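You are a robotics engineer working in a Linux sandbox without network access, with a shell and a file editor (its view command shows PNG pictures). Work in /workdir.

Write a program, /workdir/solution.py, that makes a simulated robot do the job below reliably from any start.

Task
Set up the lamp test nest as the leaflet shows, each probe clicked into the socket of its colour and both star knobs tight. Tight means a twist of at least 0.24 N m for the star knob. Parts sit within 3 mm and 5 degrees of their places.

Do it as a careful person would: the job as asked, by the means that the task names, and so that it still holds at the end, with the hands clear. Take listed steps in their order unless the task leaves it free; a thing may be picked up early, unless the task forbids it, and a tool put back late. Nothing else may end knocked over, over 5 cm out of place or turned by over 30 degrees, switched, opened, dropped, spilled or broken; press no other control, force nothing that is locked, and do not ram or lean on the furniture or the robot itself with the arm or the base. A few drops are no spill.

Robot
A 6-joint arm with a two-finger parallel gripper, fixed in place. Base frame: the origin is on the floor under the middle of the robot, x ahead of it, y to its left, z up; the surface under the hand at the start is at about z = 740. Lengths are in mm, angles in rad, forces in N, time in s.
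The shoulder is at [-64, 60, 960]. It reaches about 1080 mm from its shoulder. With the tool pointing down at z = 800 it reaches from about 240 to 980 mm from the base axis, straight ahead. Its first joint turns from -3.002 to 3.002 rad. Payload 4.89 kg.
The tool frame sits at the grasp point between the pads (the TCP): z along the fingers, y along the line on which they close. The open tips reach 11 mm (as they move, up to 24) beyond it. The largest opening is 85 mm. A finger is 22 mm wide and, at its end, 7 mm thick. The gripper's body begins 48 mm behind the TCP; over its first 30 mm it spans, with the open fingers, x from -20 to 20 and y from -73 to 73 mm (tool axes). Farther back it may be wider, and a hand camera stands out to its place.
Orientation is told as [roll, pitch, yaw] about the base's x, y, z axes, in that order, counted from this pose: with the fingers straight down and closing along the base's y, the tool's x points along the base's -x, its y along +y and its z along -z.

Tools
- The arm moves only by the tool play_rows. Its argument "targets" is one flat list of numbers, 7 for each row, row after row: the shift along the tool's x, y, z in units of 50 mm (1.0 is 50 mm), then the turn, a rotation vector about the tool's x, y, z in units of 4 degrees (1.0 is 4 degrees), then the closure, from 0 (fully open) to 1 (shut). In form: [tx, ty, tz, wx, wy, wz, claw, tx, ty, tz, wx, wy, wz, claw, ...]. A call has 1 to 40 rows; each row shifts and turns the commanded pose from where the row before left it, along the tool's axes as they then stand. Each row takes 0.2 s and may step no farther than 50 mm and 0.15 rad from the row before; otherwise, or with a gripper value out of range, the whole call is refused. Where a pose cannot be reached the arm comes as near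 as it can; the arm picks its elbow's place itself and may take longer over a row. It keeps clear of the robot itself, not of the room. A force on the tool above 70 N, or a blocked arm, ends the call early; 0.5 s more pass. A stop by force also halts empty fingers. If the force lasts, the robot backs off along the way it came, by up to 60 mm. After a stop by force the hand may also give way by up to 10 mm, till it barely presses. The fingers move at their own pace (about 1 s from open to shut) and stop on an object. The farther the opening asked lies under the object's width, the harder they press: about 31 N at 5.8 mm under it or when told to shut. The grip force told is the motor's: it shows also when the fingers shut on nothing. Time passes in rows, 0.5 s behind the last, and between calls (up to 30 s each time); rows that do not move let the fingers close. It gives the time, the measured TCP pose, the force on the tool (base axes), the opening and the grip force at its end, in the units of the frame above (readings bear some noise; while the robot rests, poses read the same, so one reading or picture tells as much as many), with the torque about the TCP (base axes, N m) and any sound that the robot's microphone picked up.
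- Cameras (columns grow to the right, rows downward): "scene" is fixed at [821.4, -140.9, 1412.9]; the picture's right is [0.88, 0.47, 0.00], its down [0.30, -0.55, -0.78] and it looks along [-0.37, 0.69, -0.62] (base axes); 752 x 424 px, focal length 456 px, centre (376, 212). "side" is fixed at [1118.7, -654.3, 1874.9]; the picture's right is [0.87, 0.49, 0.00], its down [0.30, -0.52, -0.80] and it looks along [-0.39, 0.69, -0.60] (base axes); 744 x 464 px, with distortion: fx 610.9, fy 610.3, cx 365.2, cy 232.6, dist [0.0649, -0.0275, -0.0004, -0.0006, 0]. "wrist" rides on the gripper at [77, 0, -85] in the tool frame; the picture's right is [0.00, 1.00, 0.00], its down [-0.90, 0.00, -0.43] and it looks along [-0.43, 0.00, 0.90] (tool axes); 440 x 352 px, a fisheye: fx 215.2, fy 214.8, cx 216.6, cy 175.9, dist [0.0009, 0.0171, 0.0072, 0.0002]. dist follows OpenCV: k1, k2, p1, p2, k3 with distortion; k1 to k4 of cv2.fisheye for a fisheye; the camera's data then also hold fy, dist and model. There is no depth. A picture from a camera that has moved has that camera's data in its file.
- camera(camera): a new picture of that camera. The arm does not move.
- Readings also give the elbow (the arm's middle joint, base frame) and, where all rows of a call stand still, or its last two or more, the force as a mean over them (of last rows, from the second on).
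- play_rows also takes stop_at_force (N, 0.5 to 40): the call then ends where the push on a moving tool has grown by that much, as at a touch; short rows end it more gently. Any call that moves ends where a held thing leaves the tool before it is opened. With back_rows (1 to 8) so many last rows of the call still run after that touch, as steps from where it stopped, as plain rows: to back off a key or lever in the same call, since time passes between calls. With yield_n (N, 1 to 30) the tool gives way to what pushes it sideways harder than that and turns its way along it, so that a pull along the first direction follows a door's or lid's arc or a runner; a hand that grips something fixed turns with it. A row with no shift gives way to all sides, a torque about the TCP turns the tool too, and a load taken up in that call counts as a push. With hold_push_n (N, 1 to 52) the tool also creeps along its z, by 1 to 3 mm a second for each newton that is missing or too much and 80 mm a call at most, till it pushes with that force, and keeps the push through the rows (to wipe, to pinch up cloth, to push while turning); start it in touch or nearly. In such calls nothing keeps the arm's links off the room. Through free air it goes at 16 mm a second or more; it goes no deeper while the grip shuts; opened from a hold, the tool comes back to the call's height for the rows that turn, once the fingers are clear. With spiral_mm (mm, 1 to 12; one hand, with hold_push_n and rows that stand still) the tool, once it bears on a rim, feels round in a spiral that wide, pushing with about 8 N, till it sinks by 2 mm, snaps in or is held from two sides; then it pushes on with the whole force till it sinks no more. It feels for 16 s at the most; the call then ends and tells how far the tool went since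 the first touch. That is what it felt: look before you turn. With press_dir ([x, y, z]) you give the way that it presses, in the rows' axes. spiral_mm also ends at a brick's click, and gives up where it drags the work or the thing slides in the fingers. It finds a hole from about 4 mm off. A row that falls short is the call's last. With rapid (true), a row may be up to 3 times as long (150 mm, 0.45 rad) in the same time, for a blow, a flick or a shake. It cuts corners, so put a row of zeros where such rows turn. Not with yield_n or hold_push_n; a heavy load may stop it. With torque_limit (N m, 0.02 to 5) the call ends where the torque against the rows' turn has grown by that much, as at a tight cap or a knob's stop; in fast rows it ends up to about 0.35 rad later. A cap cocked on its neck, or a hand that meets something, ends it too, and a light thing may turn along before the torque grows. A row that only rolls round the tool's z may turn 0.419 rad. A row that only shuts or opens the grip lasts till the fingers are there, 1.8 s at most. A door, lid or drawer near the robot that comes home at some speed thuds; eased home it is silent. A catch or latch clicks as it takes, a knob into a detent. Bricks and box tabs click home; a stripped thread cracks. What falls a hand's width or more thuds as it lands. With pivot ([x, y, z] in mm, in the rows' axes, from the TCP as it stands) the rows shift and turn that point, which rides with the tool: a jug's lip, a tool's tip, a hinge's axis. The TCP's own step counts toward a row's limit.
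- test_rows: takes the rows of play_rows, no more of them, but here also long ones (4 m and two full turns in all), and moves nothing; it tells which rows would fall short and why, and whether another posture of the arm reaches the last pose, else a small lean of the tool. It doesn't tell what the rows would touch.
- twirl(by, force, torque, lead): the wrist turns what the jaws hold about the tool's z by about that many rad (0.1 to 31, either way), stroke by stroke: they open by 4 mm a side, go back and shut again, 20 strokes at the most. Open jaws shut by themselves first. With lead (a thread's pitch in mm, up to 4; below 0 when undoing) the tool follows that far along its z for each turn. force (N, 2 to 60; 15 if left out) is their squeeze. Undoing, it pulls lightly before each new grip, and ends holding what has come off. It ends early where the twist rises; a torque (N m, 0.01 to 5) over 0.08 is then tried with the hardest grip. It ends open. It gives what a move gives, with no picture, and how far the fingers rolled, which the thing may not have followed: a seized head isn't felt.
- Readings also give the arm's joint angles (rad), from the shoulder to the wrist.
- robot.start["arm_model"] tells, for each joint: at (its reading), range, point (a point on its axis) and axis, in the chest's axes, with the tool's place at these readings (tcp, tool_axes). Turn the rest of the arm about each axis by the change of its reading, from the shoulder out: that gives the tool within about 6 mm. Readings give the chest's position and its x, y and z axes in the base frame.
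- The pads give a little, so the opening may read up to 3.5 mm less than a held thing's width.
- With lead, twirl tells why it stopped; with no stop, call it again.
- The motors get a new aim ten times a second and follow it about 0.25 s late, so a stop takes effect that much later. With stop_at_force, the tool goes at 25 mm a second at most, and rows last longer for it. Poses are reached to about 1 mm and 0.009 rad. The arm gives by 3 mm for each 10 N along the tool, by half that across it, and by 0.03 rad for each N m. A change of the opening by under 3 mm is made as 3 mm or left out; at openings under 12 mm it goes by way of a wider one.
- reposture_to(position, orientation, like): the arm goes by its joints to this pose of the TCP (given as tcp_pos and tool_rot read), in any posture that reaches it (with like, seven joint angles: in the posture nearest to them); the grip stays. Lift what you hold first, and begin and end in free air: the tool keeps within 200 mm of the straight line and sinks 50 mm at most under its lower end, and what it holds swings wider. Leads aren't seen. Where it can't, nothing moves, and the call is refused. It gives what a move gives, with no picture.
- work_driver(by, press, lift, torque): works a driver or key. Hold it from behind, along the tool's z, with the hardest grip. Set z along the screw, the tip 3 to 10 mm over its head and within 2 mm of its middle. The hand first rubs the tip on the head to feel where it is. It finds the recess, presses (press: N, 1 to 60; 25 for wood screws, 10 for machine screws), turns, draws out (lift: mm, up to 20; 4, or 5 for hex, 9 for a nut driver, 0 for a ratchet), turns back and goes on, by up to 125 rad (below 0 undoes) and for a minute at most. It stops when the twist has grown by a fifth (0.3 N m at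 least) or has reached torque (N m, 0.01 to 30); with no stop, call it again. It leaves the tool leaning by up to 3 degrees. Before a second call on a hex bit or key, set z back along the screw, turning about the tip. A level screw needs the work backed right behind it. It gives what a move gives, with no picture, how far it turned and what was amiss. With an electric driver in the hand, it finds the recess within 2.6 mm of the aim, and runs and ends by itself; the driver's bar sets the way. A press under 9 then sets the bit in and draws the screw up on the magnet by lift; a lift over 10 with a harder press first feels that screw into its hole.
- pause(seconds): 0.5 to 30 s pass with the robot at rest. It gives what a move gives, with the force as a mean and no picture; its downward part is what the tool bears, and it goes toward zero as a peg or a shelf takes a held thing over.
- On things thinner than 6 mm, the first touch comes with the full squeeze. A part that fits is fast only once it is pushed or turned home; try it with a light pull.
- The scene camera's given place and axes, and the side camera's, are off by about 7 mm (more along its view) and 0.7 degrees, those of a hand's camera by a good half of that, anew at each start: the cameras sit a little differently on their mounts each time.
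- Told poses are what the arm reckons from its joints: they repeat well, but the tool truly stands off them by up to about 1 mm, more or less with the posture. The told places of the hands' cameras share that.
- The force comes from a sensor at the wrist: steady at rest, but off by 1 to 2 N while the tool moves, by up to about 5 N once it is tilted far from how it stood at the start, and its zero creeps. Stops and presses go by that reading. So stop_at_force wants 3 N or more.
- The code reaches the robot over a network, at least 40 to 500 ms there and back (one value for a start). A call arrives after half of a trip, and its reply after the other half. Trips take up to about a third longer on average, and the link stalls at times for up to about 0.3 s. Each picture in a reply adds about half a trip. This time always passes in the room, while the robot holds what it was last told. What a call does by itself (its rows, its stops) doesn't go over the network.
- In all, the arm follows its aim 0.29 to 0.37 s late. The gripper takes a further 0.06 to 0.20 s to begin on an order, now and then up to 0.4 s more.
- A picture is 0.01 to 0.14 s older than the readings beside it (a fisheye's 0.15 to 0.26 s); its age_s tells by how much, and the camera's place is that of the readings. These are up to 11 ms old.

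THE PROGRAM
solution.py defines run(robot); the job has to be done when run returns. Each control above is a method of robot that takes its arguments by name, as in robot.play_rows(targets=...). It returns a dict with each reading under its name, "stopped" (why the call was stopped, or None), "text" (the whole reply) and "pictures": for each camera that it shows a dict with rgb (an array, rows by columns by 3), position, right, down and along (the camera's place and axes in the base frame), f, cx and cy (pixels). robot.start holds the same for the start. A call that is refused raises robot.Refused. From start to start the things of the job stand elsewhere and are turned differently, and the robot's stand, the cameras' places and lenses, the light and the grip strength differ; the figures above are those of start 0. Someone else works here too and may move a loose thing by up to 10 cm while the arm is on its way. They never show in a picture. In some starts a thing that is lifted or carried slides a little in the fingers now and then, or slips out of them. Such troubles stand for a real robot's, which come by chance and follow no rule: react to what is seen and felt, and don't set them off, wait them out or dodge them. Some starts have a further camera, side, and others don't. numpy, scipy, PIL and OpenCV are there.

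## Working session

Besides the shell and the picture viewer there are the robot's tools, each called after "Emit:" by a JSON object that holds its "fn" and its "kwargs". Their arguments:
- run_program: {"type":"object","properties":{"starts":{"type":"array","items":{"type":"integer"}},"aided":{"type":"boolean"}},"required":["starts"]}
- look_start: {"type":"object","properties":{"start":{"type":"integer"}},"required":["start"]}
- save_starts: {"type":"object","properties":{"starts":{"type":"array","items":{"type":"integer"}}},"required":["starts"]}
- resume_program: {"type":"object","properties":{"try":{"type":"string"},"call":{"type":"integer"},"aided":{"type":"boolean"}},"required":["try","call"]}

Start 0 reads:
time: 0.0
tcp_pos: [127.7, 449.5, 1010.5]
tool_rot: [0.002, -0.002, -0.003]
force: [0.1, 0.0, 0.1]
moment: [0.0, 0.01, 0.0]
opening: 85.0
grasp_force: 0.0
joint angles: [1.122, -0.084, 0.0, 1.995, 1.913, 1.573, 1.126]
elbow: [38.0, -29.0, 1383.9]
chest position: [0.1, -0.1, 959.9]
chest axes: [[1.0, 0.0, 0.0], [0.0, 1.0, 0.0], [0.0, 0.0, 1.0]]
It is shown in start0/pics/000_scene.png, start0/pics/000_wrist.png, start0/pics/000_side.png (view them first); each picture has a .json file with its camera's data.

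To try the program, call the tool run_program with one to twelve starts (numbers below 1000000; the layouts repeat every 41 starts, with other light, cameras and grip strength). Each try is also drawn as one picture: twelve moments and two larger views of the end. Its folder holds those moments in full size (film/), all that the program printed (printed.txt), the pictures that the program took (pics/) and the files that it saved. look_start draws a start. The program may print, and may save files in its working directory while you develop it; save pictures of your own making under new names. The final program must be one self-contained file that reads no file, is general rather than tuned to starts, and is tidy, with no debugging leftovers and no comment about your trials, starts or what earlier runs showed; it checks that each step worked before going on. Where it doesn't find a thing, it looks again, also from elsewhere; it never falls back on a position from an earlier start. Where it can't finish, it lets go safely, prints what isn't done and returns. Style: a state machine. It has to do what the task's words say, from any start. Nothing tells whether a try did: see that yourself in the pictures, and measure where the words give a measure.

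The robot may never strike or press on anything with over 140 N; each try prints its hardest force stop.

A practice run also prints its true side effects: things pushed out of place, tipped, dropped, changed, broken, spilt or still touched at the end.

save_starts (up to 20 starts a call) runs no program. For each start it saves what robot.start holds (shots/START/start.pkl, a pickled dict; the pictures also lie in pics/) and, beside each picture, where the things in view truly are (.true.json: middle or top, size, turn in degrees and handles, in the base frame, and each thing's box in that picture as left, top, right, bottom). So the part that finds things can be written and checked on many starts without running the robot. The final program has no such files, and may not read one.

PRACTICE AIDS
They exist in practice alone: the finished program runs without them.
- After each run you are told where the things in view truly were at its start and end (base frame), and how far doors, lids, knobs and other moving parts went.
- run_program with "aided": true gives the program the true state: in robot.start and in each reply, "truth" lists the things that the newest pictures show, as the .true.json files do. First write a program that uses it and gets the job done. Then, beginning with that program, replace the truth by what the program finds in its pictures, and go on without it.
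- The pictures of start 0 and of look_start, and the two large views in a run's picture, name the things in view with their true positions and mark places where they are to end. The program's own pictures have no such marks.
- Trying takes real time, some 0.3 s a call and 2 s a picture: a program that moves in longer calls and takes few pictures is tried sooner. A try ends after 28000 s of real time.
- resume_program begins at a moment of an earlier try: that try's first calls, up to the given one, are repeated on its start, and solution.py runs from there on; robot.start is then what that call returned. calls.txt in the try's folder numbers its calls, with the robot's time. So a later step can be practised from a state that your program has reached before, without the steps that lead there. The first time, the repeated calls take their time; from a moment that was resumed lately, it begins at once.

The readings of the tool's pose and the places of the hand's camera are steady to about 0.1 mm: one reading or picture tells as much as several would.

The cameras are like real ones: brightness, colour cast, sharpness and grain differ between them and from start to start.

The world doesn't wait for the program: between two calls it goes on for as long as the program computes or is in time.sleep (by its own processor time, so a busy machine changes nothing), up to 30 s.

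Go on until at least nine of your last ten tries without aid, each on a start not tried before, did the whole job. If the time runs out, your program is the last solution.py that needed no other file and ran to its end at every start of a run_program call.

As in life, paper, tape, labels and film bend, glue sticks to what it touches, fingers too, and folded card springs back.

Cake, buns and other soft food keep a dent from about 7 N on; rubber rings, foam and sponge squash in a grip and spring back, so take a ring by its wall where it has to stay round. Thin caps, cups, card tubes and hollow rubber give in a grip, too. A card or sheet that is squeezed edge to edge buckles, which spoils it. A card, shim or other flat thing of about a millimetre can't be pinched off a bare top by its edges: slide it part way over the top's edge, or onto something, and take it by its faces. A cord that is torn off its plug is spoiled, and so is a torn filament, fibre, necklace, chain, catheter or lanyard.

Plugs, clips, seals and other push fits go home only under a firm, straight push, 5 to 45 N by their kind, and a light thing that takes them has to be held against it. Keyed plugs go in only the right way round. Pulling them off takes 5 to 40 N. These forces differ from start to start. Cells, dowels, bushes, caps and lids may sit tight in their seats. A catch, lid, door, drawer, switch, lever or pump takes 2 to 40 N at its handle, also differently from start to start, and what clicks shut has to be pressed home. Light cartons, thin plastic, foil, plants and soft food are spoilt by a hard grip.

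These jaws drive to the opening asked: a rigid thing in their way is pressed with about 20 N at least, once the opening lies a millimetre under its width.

```bash
cd /workdir; ls -laR . | head -50; cat start0/pics/*.json; nproc; python3 -c "import cv2, scipy, numpy; print(cv2.__version__, scipy.__version__, numpy.__version__)"
```

```text
.:
total 16
drwxr-xr-x  4 agent agent 4096 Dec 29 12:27 .
drwxr-xr-x 22 root  root  4096 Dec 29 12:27 ..
drwxr-xr-x  2 agent agent 4096 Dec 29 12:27 pics
drwxr-xr-x  3 agent agent 4096 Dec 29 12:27 start0

./pics:
total 8
drwxr-xr-x 2 agent agent 4096 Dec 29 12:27 .
drwxr-xr-x 4 agent agent 4096 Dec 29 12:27 ..

./start0:
total 12
drwxr-xr-x 3 agent agent 4096 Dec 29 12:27 .
drwxr-xr-x 4 agent agent 4096 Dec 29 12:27 ..
drwxr-xr-x 2 agent agent 4096 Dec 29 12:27 pics

./start0/pics:
total 1168
drwxr-xr-x 2 agent agent   4096 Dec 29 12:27 .
drwxr-xr-x 3 agent agent   4096 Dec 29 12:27 ..
-rw-r--r-- 1 agent agent    196 Jan  1  1970 000_scene.json
-rw-r--r-- 1 agent agent 464736 Jan  1  1970 000_scene.png
-rw-r--r-- 1 agent agent    275 Jan  1  1970 000_side.json
-rw-r--r-- 1 agent agent 487478 Jan  1  1970 000_side.png
-rw-r--r-- 1 agent agent    267 Jan  1  1970 000_wrist.json
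-rw-r--r-- 1 agent agent 213002 Jan  1  1970 000_wrist.png
{"position": [821.4, -140.9, 1412.9], "right": [0.8801, 0.4749, 0.0], "down": [0.2956, -0.5479, -0.7826], "along": [-0.3716, 0.6887, -0.6225], "f": 456.3, "cx": 376.0, "cy": 212.0, "age_s": 0.032}{"position": [1118.7, -654.3, 1874.9], "right": [0.8705, 0.4922, 0.0], "down": [0.2967, -0.5246, -0.798], "along": [-0.3928, 0.6946, -0.6027], "f": 610.9, "cx": 365.2, "cy": 232.6, "fy": 610.3, "dist": [0.0649, -0.0275, -0.0004, -0.0006, 0], "model": "radial", "age_s": 0.03}{"position": [51.0, 450.3, 1095.1], "right": [0.0012, 1.0, -0.0002], "down": [0.9014, -0.0009, 0.433], "along": [0.433, -0.0006, -0.9014], "f": 215.2, "cx": 216.6, "cy": 175.9, "fy": 214.8, "dist": [0.0009, 0.0171, 0.0072, 0.0002], "model": "fisheye", "age_s": 0.173}2
4.12.0 1.16.1 2.3.5
```

View /workdir/start0/pics/000_scene.png

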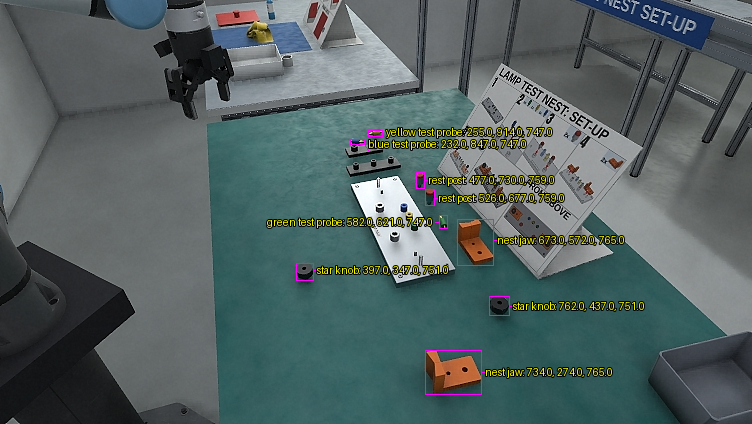

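View /workdir/start0/pics/000_wrist.png

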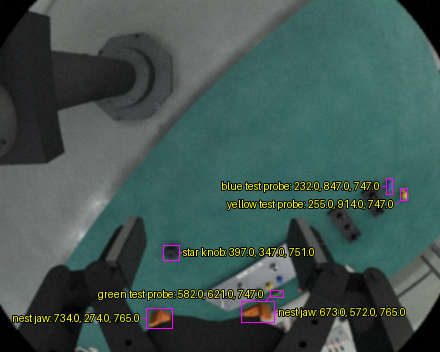

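View /workdir/start0/pics/000_side.png

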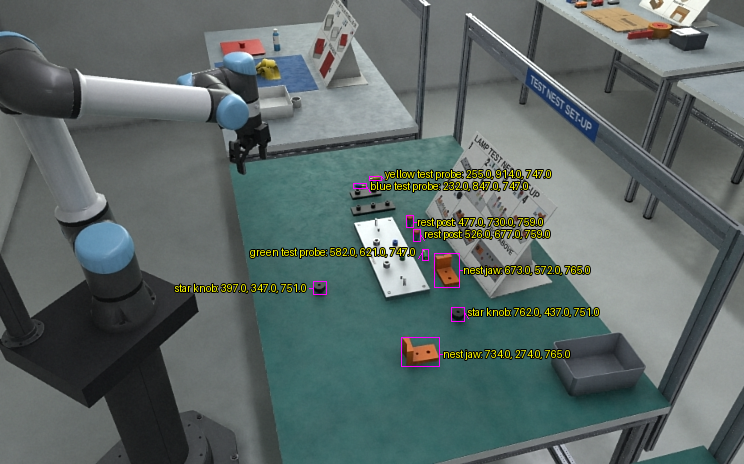

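Emit:
{"fn": "save_starts", "kwargs": {"starts": [0,1,2,3,4,5,6,7,8,9,10,11,12,13,14,15,16,17,18,19]}}

```text
shots/0: start.pkl, pics/000_scene.true.json, pics/000_wrist.true.json, pics/000_side.true.json
shots/1: start.pkl, pics/000_scene.true.json, pics/000_wrist.true.json, pics/000_side.true.json
shots/2: start.pkl, pics/000_scene.true.json, pics/000_wrist.true.json, pics/000_side.true.json
shots/3: start.pkl, pics/000_scene.true.json, pics/000_wrist.true.json, pics/000_side.true.json
shots/4: start.pkl, pics/000_scene.true.json, pics/000_wrist.true.json, pics/000_side.true.json
shots/5: start.pkl, pics/000_scene.true.json, pics/000_wrist.true.json, pics/000_side.true.json
shots/6: start.pkl, pics/000_scene.true.json, pics/000_wrist.true.json, pics/000_side.true.json
shots/7: start.pkl, pics/000_scene.true.json, pics/000_wrist.true.json, pics/000_side.true.json
shots/8: start.pkl, pics/000_scene.true.json, pics/000_wrist.true.json, pics/000_side.true.json
shots/9: start.pkl, pics/000_scene.true.json, pics/000_wrist.true.json, pics/000_side.true.json
shots/10: start.pkl, pics/000_scene.true.json, pics/000_wrist.true.json, pics/000_side.true.json
shots/11: start.pkl, pics/000_scene.true.json, pics/000_wrist.true.json, pics/000_side.true.json
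shots/12: start.pkl, pics/000_scene.true.json, pics/000_wrist.true.json, pics/000_side.true.json
shots/13: start.pkl, pics/000_scene.true.json, pics/000_wrist.true.json, pics/000_side.true.json
shots/14: start.pkl, pics/000_scene.true.json, pics/000_wrist.true.json, pics/000_side.true.json
shots/15: start.pkl, pics/000_scene.true.json, pics/000_wrist.true.json, pics/000_side.true.json
shots/16: start.pkl, pics/000_scene.true.json, pics/000_wrist.true.json, pics/000_side.true.json
shots/17: start.pkl, pics/000_scene.true.json, pics/000_wrist.true.json, pics/000_side.true.json
shots/18: start.pkl, pics/000_scene.true.json, pics/000_wrist.true.json, pics/000_side.true.json
shots/19: start.pkl, pics/000_scene.true.json, pics/000_wrist.true.json, pics/000_side.true.json
```

Emit:
{"fn": "look_start", "kwargs": {"start": 1}}

```text
time: 0.0
tcp_pos: [92.2, 520.0, 1001.8]
tool_rot: [0.0, 0.0, -0.002]
force: [0.0, 0.3, 0.0]
moment: [-0.05, 0.0, 0.0]
opening: 85.3
grasp_force: 0.0
joint angles: [1.25, 0.087, 0.0, 1.847, 1.934, 1.571, 1.25]
elbow: [64.9, 37.0, 1383.0]
chest position: [0.0, 0.0, 960.0]
chest axes: [[1.0, 0.0, 0.0], [0.0, 1.0, 0.0], [0.0, 0.0, 1.0]]
pictures: runs/002_start1/pics/000_scene.png, runs/002_start1/pics/000_wrist.png, runs/002_start1/pics/000_side.png
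```

View /workdir/runs/002_start1/pics/000_scene.png

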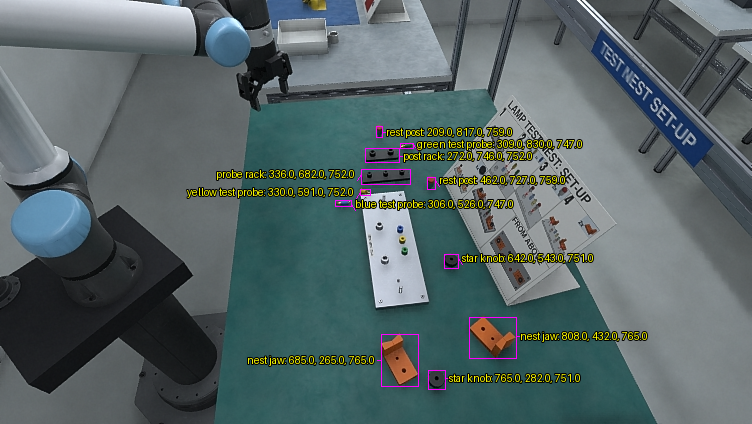

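```bash
cd /workdir; ls -R shots/0 runs; cat shots/0/pics/000_scene.true.json; python3 -c "
import pickle
s=pickle.load(open('shots/0/start.pkl','rb'))
for k,v in s.items():
    if k!='pictures': print(k,':',v)
for k,v in s['pictures'].items(): print(k,{a:(b if a!='rgb' else b.shape) for a,b in v.items()})
"
```

```text
runs:
002_start1

runs/002_start1:
pics

runs/002_start1/pics:
000_scene.json
000_scene.png
000_side.json
000_side.png
000_wrist.json
000_wrist.png

shots/0:
pics
start.pkl

shots/0/pics:
000_scene.json
000_scene.png
000_scene.true.json
000_side.json
000_side.png
000_side.true.json
000_wrist.json
000_wrist.png
000_wrist.true.json
{"time_s": 0.0, "things": [{"name": "rest post", "centre": [526.0, 677.0, 759.0], "size": [20.0, 20.0, 38.0], "yaw": -70.0, "tilt": 0, "foot_top_z": [740.0, 778.0], "box": [425, 189, 434, 205]}, {"name": "nest jaw", "centre": [734.0, 274.0, 765.0], "size": [80.0, 44.0, 50.0], "yaw": -139.0, "tilt": 0, "foot_top_z": [740.0, 790.0], "box": [425, 350, 481, 394]}, {"name": "rest post", "centre": [477.0, 730.0, 759.0], "size": [20.0, 20.0, 38.0], "yaw": 6.0, "tilt": 0, "foot_top_z": [740.0, 778.0], "box": [416, 172, 424, 188]}, {"name": "nest jaw", "centre": [673.0, 572.0, 765.0], "size": [80.0, 44.0, 50.0], "yaw": 136.0, "tilt": 0, "foot_top_z": [740.0, 790.0], "box": [457, 219, 493, 265]}, {"name": "blue test probe", "centre": [232.0, 847.0, 747.0], "size": [14.0, 14.0, 42.0], "yaw": 19.0, "tilt": 90, "foot_top_z": [740.0, 754.0], "box": [350, 139, 364, 144]}, {"name": "yellow test probe", "centre": [255.0, 914.0, 747.0], "size": [14.0, 14.0, 42.0], "yaw": -133.0, "tilt": 90, "foot_top_z": [740.0, 754.0], "box": [368, 130, 382, 136]}, {"name": "green test probe", "centre": [582.0, 621.0, 747.0], "size": [14.0, 14.0, 42.0], "yaw": 125.0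, "tilt": 90, "foot_top_z": [740.0, 754.0], "box": [439, 215, 447, 228]}, {"name": "star knob", "centre": [397.0, 347.0, 751.0], "size": [34.0, 34.0, 23.0], "yaw": 18.0, "tilt": 0, "foot_top_z": [740.0, 763.0], "box": [296, 263, 313, 280]}, {"name": "star knob", "centre": [762.0, 437.0, 751.0], "size": [34.0, 34.0, 23.0], "yaw": 2.0, "tilt": 0, "foot_top_z": [740.0, 763.0], "box": [489, 296, 509, 315]}]}stopped : None
text : time: 0.0
tcp_pos: [127.7, 449.5, 1010.5]
tool_rot: [0.002, -0.002, -0.003]
force: [0.1, 0.0, 0.1]
moment: [0.0, 0.01, 0.0]
opening: 85.0
grasp_force: 0.0
joint angles: [1.122, -0.084, 0.0, 1.995, 1.913, 1.573, 1.126]
elbow: [38.0, -29.0, 1383.9]
chest position: [0.1, -0.1, 959.9]
chest axes: [[1.0, 0.0, 0.0], [0.0, 1.0, 0.0], [0.0, 0.0, 1.0]]
time : 0.0
tcp_pos : [127.7, 449.5, 1010.5]
tool_rot : [0.002, -0.002, -0.003]
force : [0.1, 0.0, 0.1]
moment : [0.0, 0.01, 0.0]
opening : 85.0
grasp_force : 0.0
joint angles : [1.122, -0.084, 0.0, 1.995, 1.913, 1.573, 1.126]
elbow : [38.0, -29.0, 1383.9]
chest position : [0.1, -0.1, 959.9]
chest axes : [[1.0, 0.0, 0.0], [0.0, 1.0, 0.0], [0.0, 0.0, 1.0]]
arm_model : {'at': [1.12242, -0.08343, 0.0, 1.99543, 1.91358, 1.57184, 1.12521], 'range': [[-2.96706, 2.96706], [-1.65806, 1.95477], [0.0, 0.0], [0.03491, 2.86234], [-1.15192, 4.76475], [-2.96706, 2.96706], [-3.05433, 3.05433]], 'point': [[60.0, 0.0, 0.0], [-64.4, 59.8, 0.0], [-64.4, 59.8, 0.0], [38.3, -28.9, 423.5], [198.5, 304.0, 292.4], [84.0, 359.1, 292.4], [127.5, 449.3, 192.5]], 'axis': [[0.0, 0.0, 1.0], [-0.9012, 0.4334, 0.0], [0.0, 0.0, 0.0], [-0.9012, 0.4334, 0.0], [0.9012, -0.4334, 0.0], [-0.4334, -0.9012, -0.0017], [0.0017, 0.001, -1.0]], 'slides': [False, False, False, False, False, False, False], 'tcp': [127.8, 449.4, 50.5], 'tool_axes': [[-1.0, 0.0027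, -0.0017], [0.0027, 1.0, 0.001], [0.0017, 0.001, -1.0]]}
scene {'position': array([ 821.4, -140.9, 1412.9]), 'right': array([0.8801, 0.4749, 0.    ]), 'down': array([ 0.2956, -0.5479, -0.7826]), 'along': array([-0.3716,  0.6887, -0.6225]), 'f': 456.3, 'cx': 376.0, 'cy': 212.0, 'age_s': 0.032, 'rgb': (424, 752, 3)}
wrist {'position': array([  51. ,  450.3, 1095.1]), 'right': array([ 1.2e-03,  1.0e+00, -2.0e-04]), 'down': array([ 9.014e-01, -9.000e-04,  4.330e-01]), 'along': array([ 4.330e-01, -6.000e-04, -9.014e-01]), 'f': 215.2, 'cx': 216.6, 'cy': 175.9, 'fy': 214.8, 'dist': array([0.0009, 0.0171, 0.0072, 0.0002]), 'model': 'fisheye', 'age_s': 0.173, 'rgb': (352, 440, 3)}
side {'position': array([1118.7, -654.3, 1874.9]), 'right': array([0.8705, 0.4922, 0.    ]), 'down': array([ 0.2967, -0.5246, -0.798 ]), 'along': array([-0.3928,  0.6946, -0.6027]), 'f': 610.9, 'cx': 365.2, 'cy': 232.6, 'fy': 610.3, 'dist': array([ 0.0649, -0.0275, -0.0004, -0.0006,  0.    ]), 'model': 'radial', 'age_s': 0.03, 'rgb': (464, 744, 3)}
```

Emit:
{"fn": "save_starts", "kwargs": {"starts": [20,21,22,23,24,25,26,27,28,29,30,31,32,33,34,35,36,37,38,39]}}

```text
shots/20: start.pkl, pics/000_scene.true.json, pics/000_wrist.true.json, pics/000_side.true.json
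shots/21: start.pkl, pics/000_scene.true.json, pics/000_wrist.true.json, pics/000_side.true.json
shots/22: start.pkl, pics/000_scene.true.json, pics/000_wrist.true.json, pics/000_side.true.json
shots/23: start.pkl, pics/000_scene.true.json, pics/000_wrist.true.json, pics/000_side.true.json
shots/24: start.pkl, pics/000_scene.true.json, pics/000_wrist.true.json, pics/000_side.true.json
shots/25: start.pkl, pics/000_scene.true.json, pics/000_wrist.true.json, pics/000_side.true.json
shots/26: start.pkl, pics/000_scene.true.json, pics/000_wrist.true.json, pics/000_side.true.json
shots/27: start.pkl, pics/000_scene.true.json, pics/000_wrist.true.json, pics/000_side.true.json
shots/28: start.pkl, pics/000_scene.true.json, pics/000_wrist.true.json, pics/000_side.true.json
shots/29: start.pkl, pics/000_scene.true.json, pics/000_wrist.true.json, pics/000_side.true.json
shots/30: start.pkl, pics/000_scene.true.json, pics/000_wrist.true.json, pics/000_side.true.json
shots/31: start.pkl, pics/000_scene.true.json, pics/000_wrist.true.json, pics/000_side.true.json
shots/32: start.pkl, pics/000_scene.true.json, pics/000_wrist.true.json, pics/000_side.true.json
shots/33: start.pkl, pics/000_scene.true.json, pics/000_wrist.true.json, pics/000_side.true.json
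shots/34: start.pkl, pics/000_scene.true.json, pics/000_wrist.true.json, pics/000_side.true.json
shots/35: start.pkl, pics/000_scene.true.json, pics/000_wrist.true.json, pics/000_side.true.json
shots/36: start.pkl, pics/000_scene.true.json, pics/000_wrist.true.json, pics/000_side.true.json
shots/37: start.pkl, pics/000_scene.true.json, pics/000_wrist.true.json, pics/000_side.true.json
shots/38: start.pkl, pics/000_scene.true.json, pics/000_wrist.true.json, pics/000_side.true.json
shots/39: start.pkl, pics/000_scene.true.json, pics/000_wrist.true.json, pics/000_side.true.json
```

```bash
cd /workdir; mkdir -p v; python3 -c "
import pickle,cv2,numpy as np
s=pickle.load(open('shots/0/start.pkl','rb'))
im=s['pictures']['scene']['rgb'][40:330,320:660,::-1]
cv2.imwrite('v/a.png',cv2.resize(im,None,fx=4,fy=4,interpolation=cv2.INTER_CUBIC))
ims=[]
for i in range(12):
    s=pickle.load(open(f'shots/{i}/start.pkl','rb'))
    ims.append(cv2.resize(s['pictures']['scene']['rgb'][:,:,::-1],(752,424)))
cv2.imwrite('v/b.png',np.vstack([np.hstack(ims[i*3:i*3+3]) for i in range(4)]))
"
```

```text
(no output)
```

View /workdir/v/a.png

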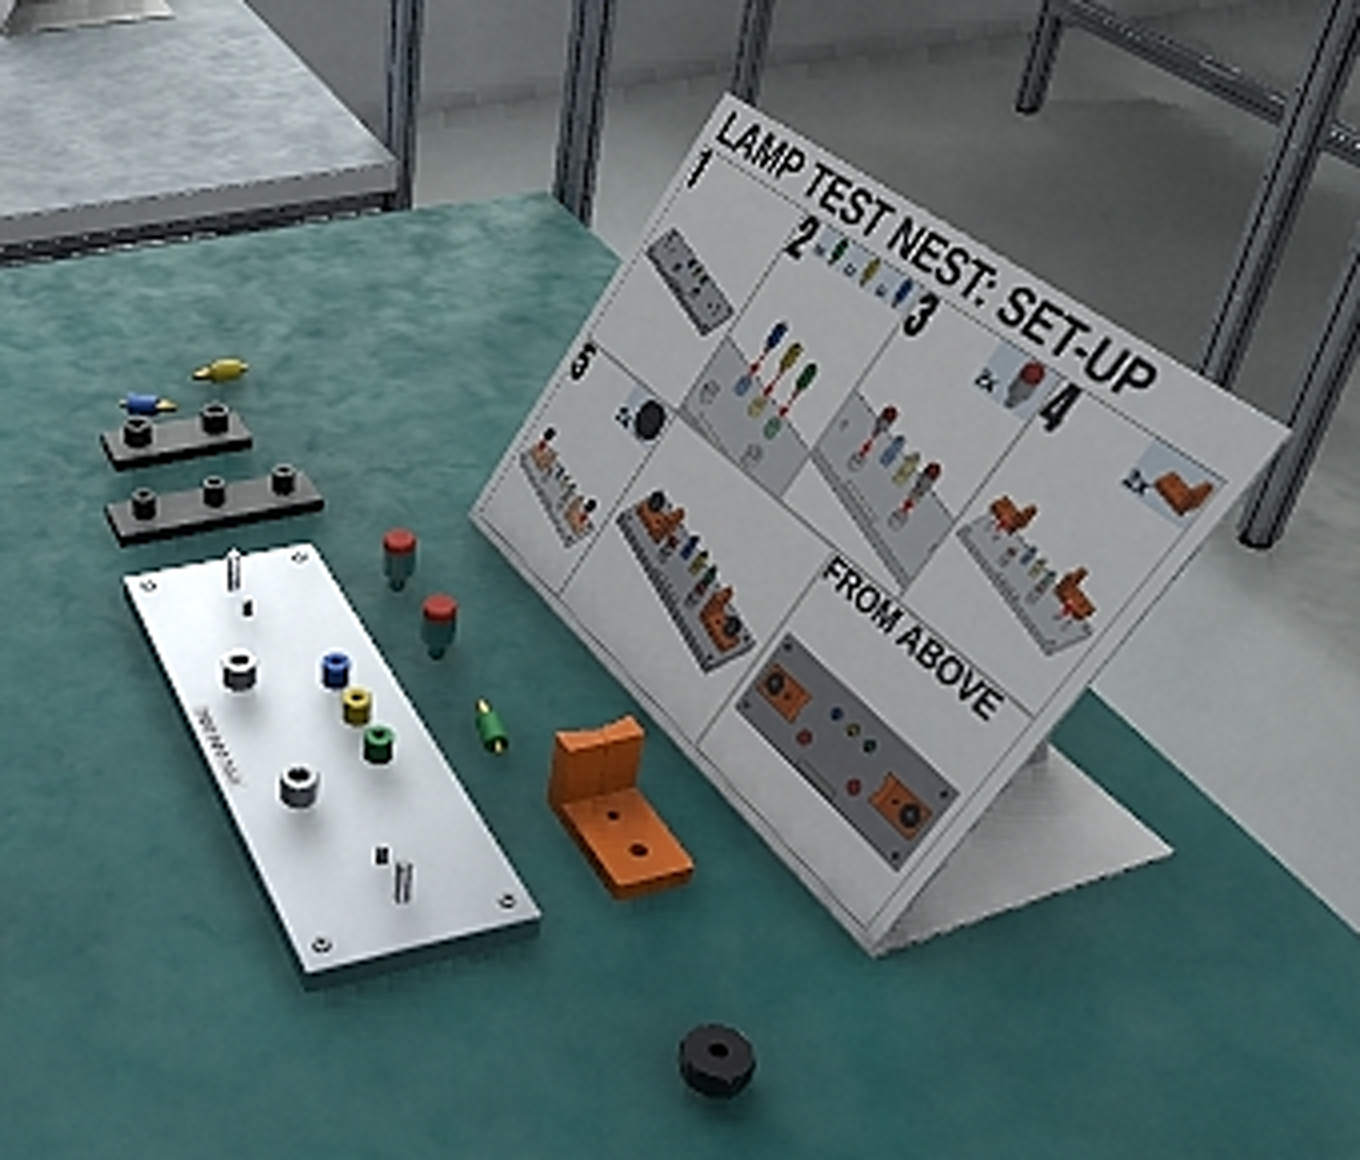

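View /workdir/v/b.png

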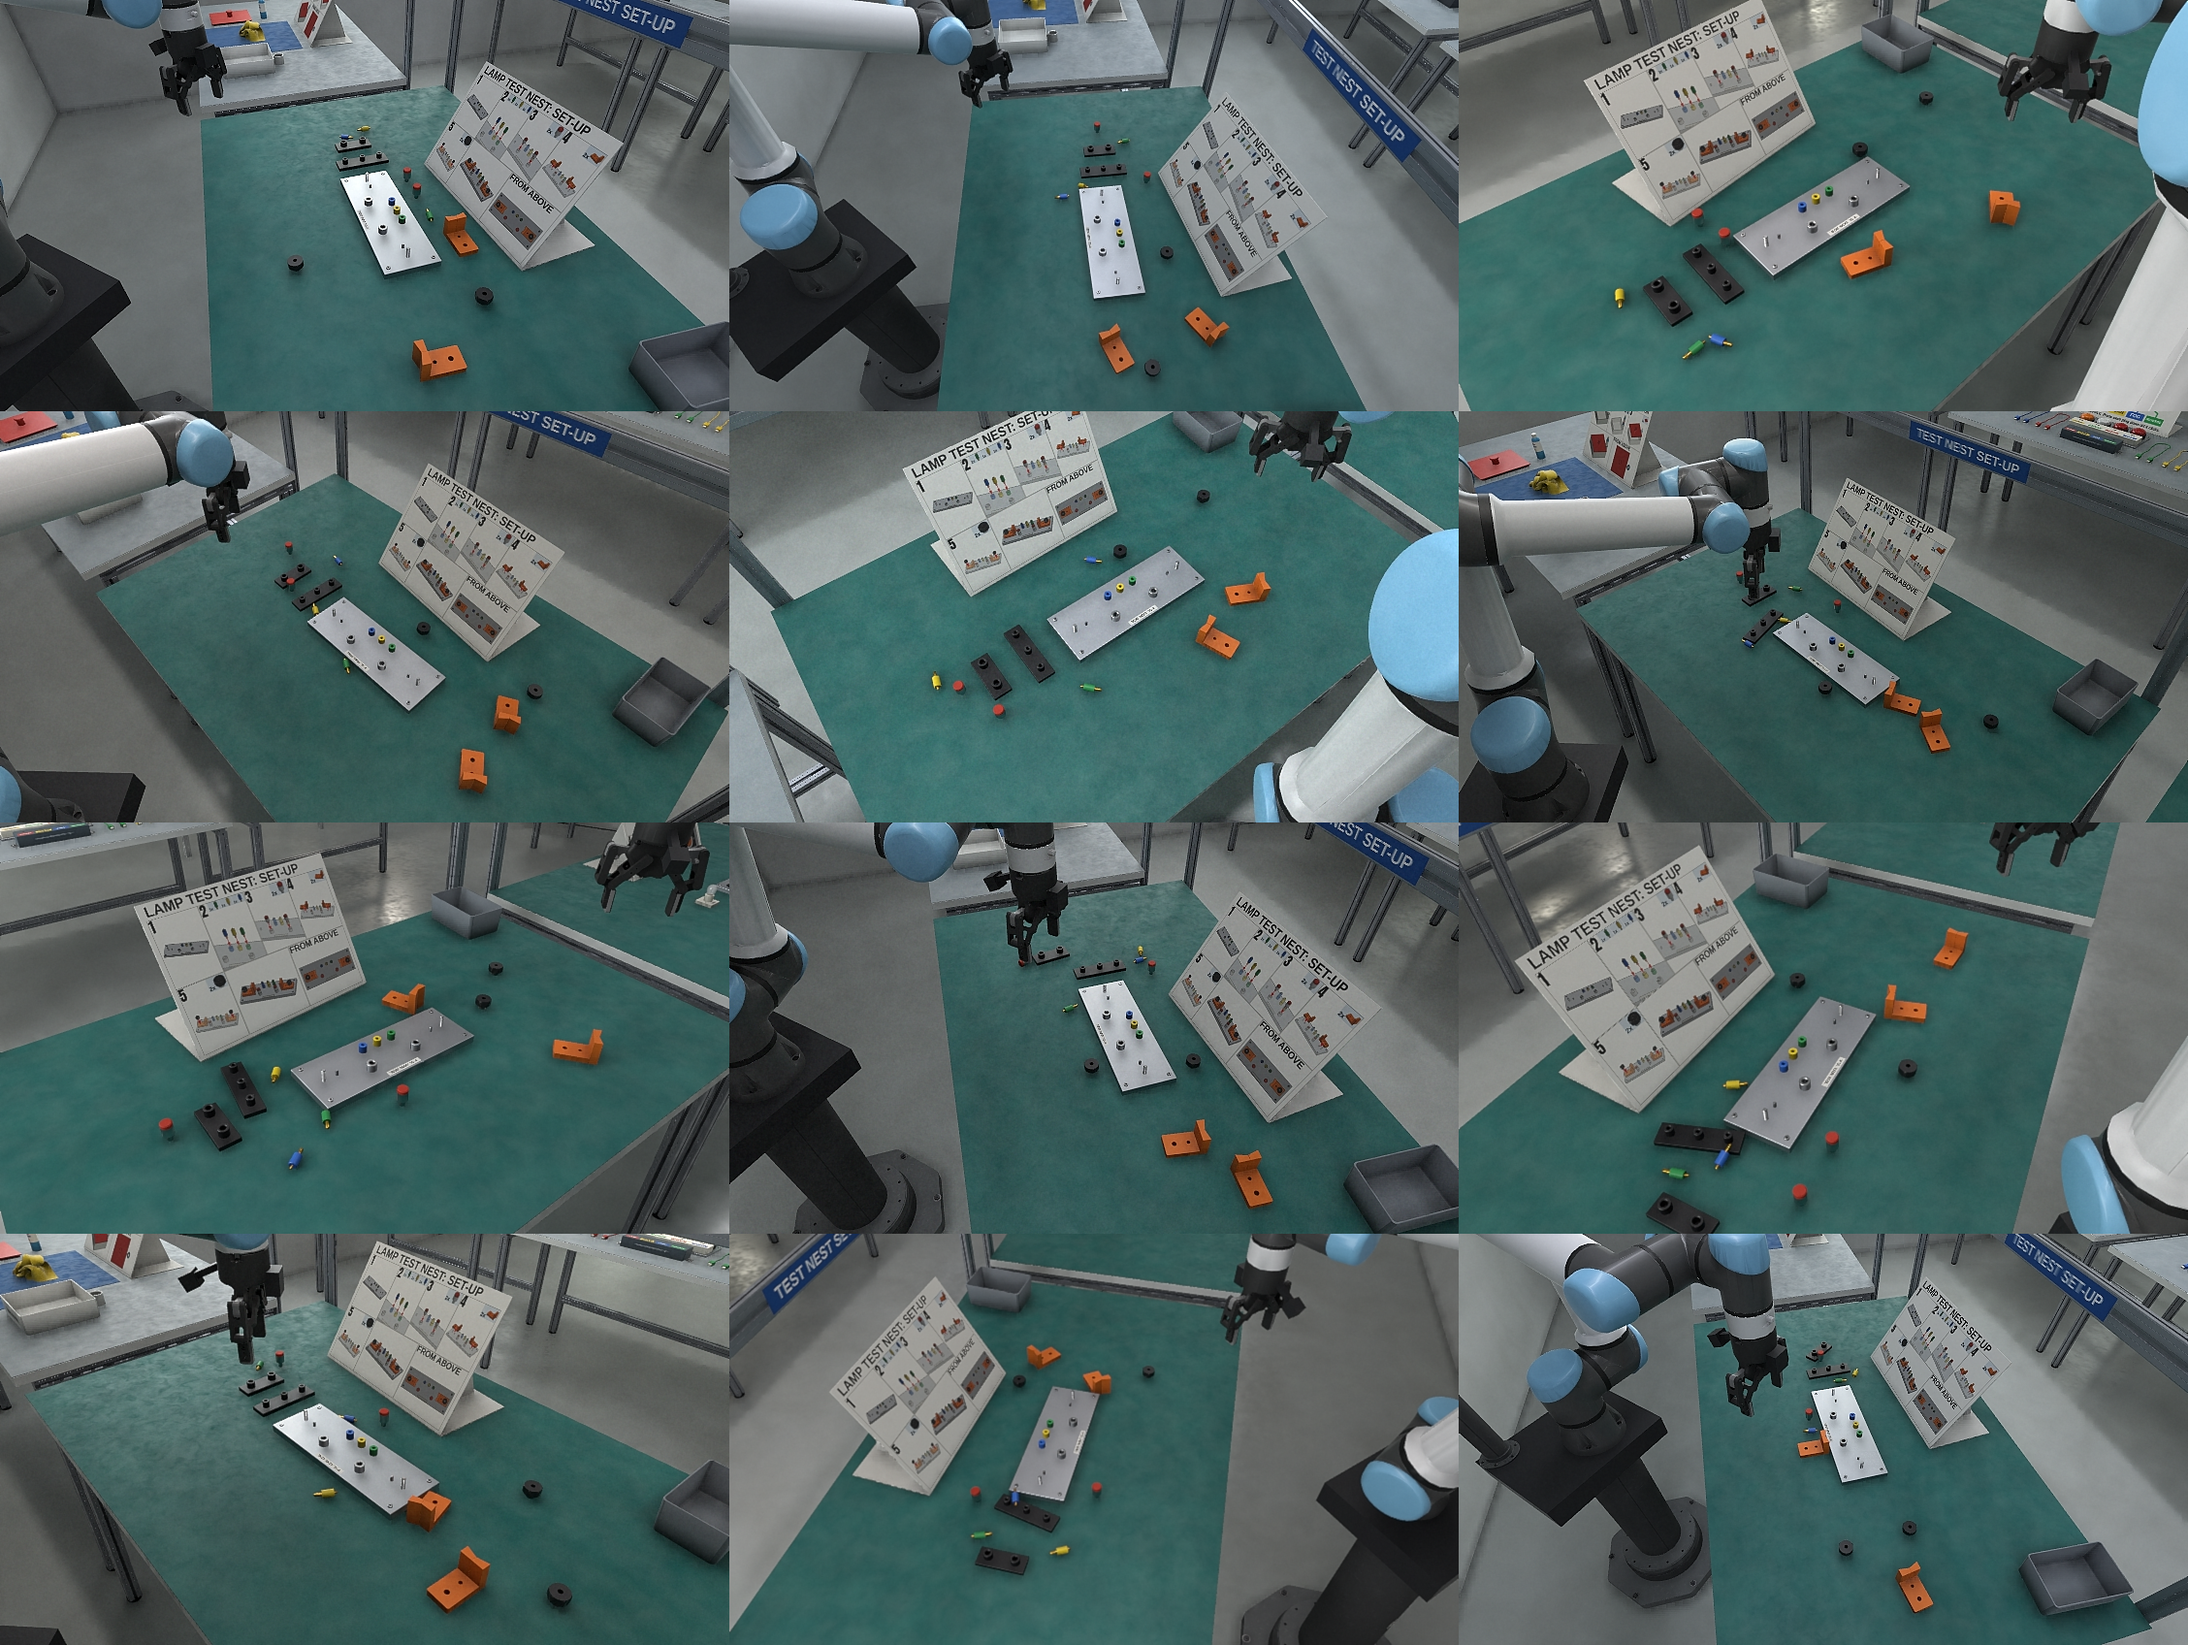

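Emit:
{"fn": "save_starts", "kwargs": {"starts": [40,41,42,43,44,45,46,47,48,49,50,51,52,53,54,55,56,57,58,59]}}

```text
shots/40: start.pkl, pics/000_scene.true.json, pics/000_wrist.true.json, pics/000_side.true.json
shots/41: start.pkl, pics/000_scene.true.json, pics/000_wrist.true.json, pics/000_side.true.json
shots/42: start.pkl, pics/000_scene.true.json, pics/000_wrist.true.json, pics/000_side.true.json
shots/43: start.pkl, pics/000_scene.true.json, pics/000_wrist.true.json, pics/000_side.true.json
shots/44: start.pkl, pics/000_scene.true.json, pics/000_wrist.true.json, pics/000_side.true.json
shots/45: start.pkl, pics/000_scene.true.json, pics/000_wrist.true.json, pics/000_side.true.json
shots/46: start.pkl, pics/000_scene.true.json, pics/000_wrist.true.json, pics/000_side.true.json
shots/47: start.pkl, pics/000_scene.true.json, pics/000_wrist.true.json, pics/000_side.true.json
shots/48: start.pkl, pics/000_scene.true.json, pics/000_wrist.true.json, pics/000_side.true.json
shots/49: start.pkl, pics/000_scene.true.json, pics/000_wrist.true.json, pics/000_side.true.json
shots/50: start.pkl, pics/000_scene.true.json, pics/000_wrist.true.json, pics/000_side.true.json
shots/51: start.pkl, pics/000_scene.true.json, pics/000_wrist.true.json, pics/000_side.true.json
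shots/52: start.pkl, pics/000_scene.true.json, pics/000_wrist.true.json, pics/000_side.true.json
shots/53: start.pkl, pics/000_scene.true.json, pics/000_wrist.true.json, pics/000_side.true.json
shots/54: start.pkl, pics/000_scene.true.json, pics/000_wrist.true.json, pics/000_side.true.json
shots/55: start.pkl, pics/000_scene.true.json, pics/000_wrist.true.json, pics/000_side.true.json
shots/56: start.pkl, pics/000_scene.true.json, pics/000_wrist.true.json, pics/000_side.true.json
shots/57: start.pkl, pics/000_scene.true.json, pics/000_wrist.true.json, pics/000_side.true.json
shots/58: start.pkl, pics/000_scene.true.json, pics/000_wrist.true.json, pics/000_side.true.json
shots/59: start.pkl, pics/000_scene.true.json, pics/000_wrist.true.json, pics/000_side.true.json
```

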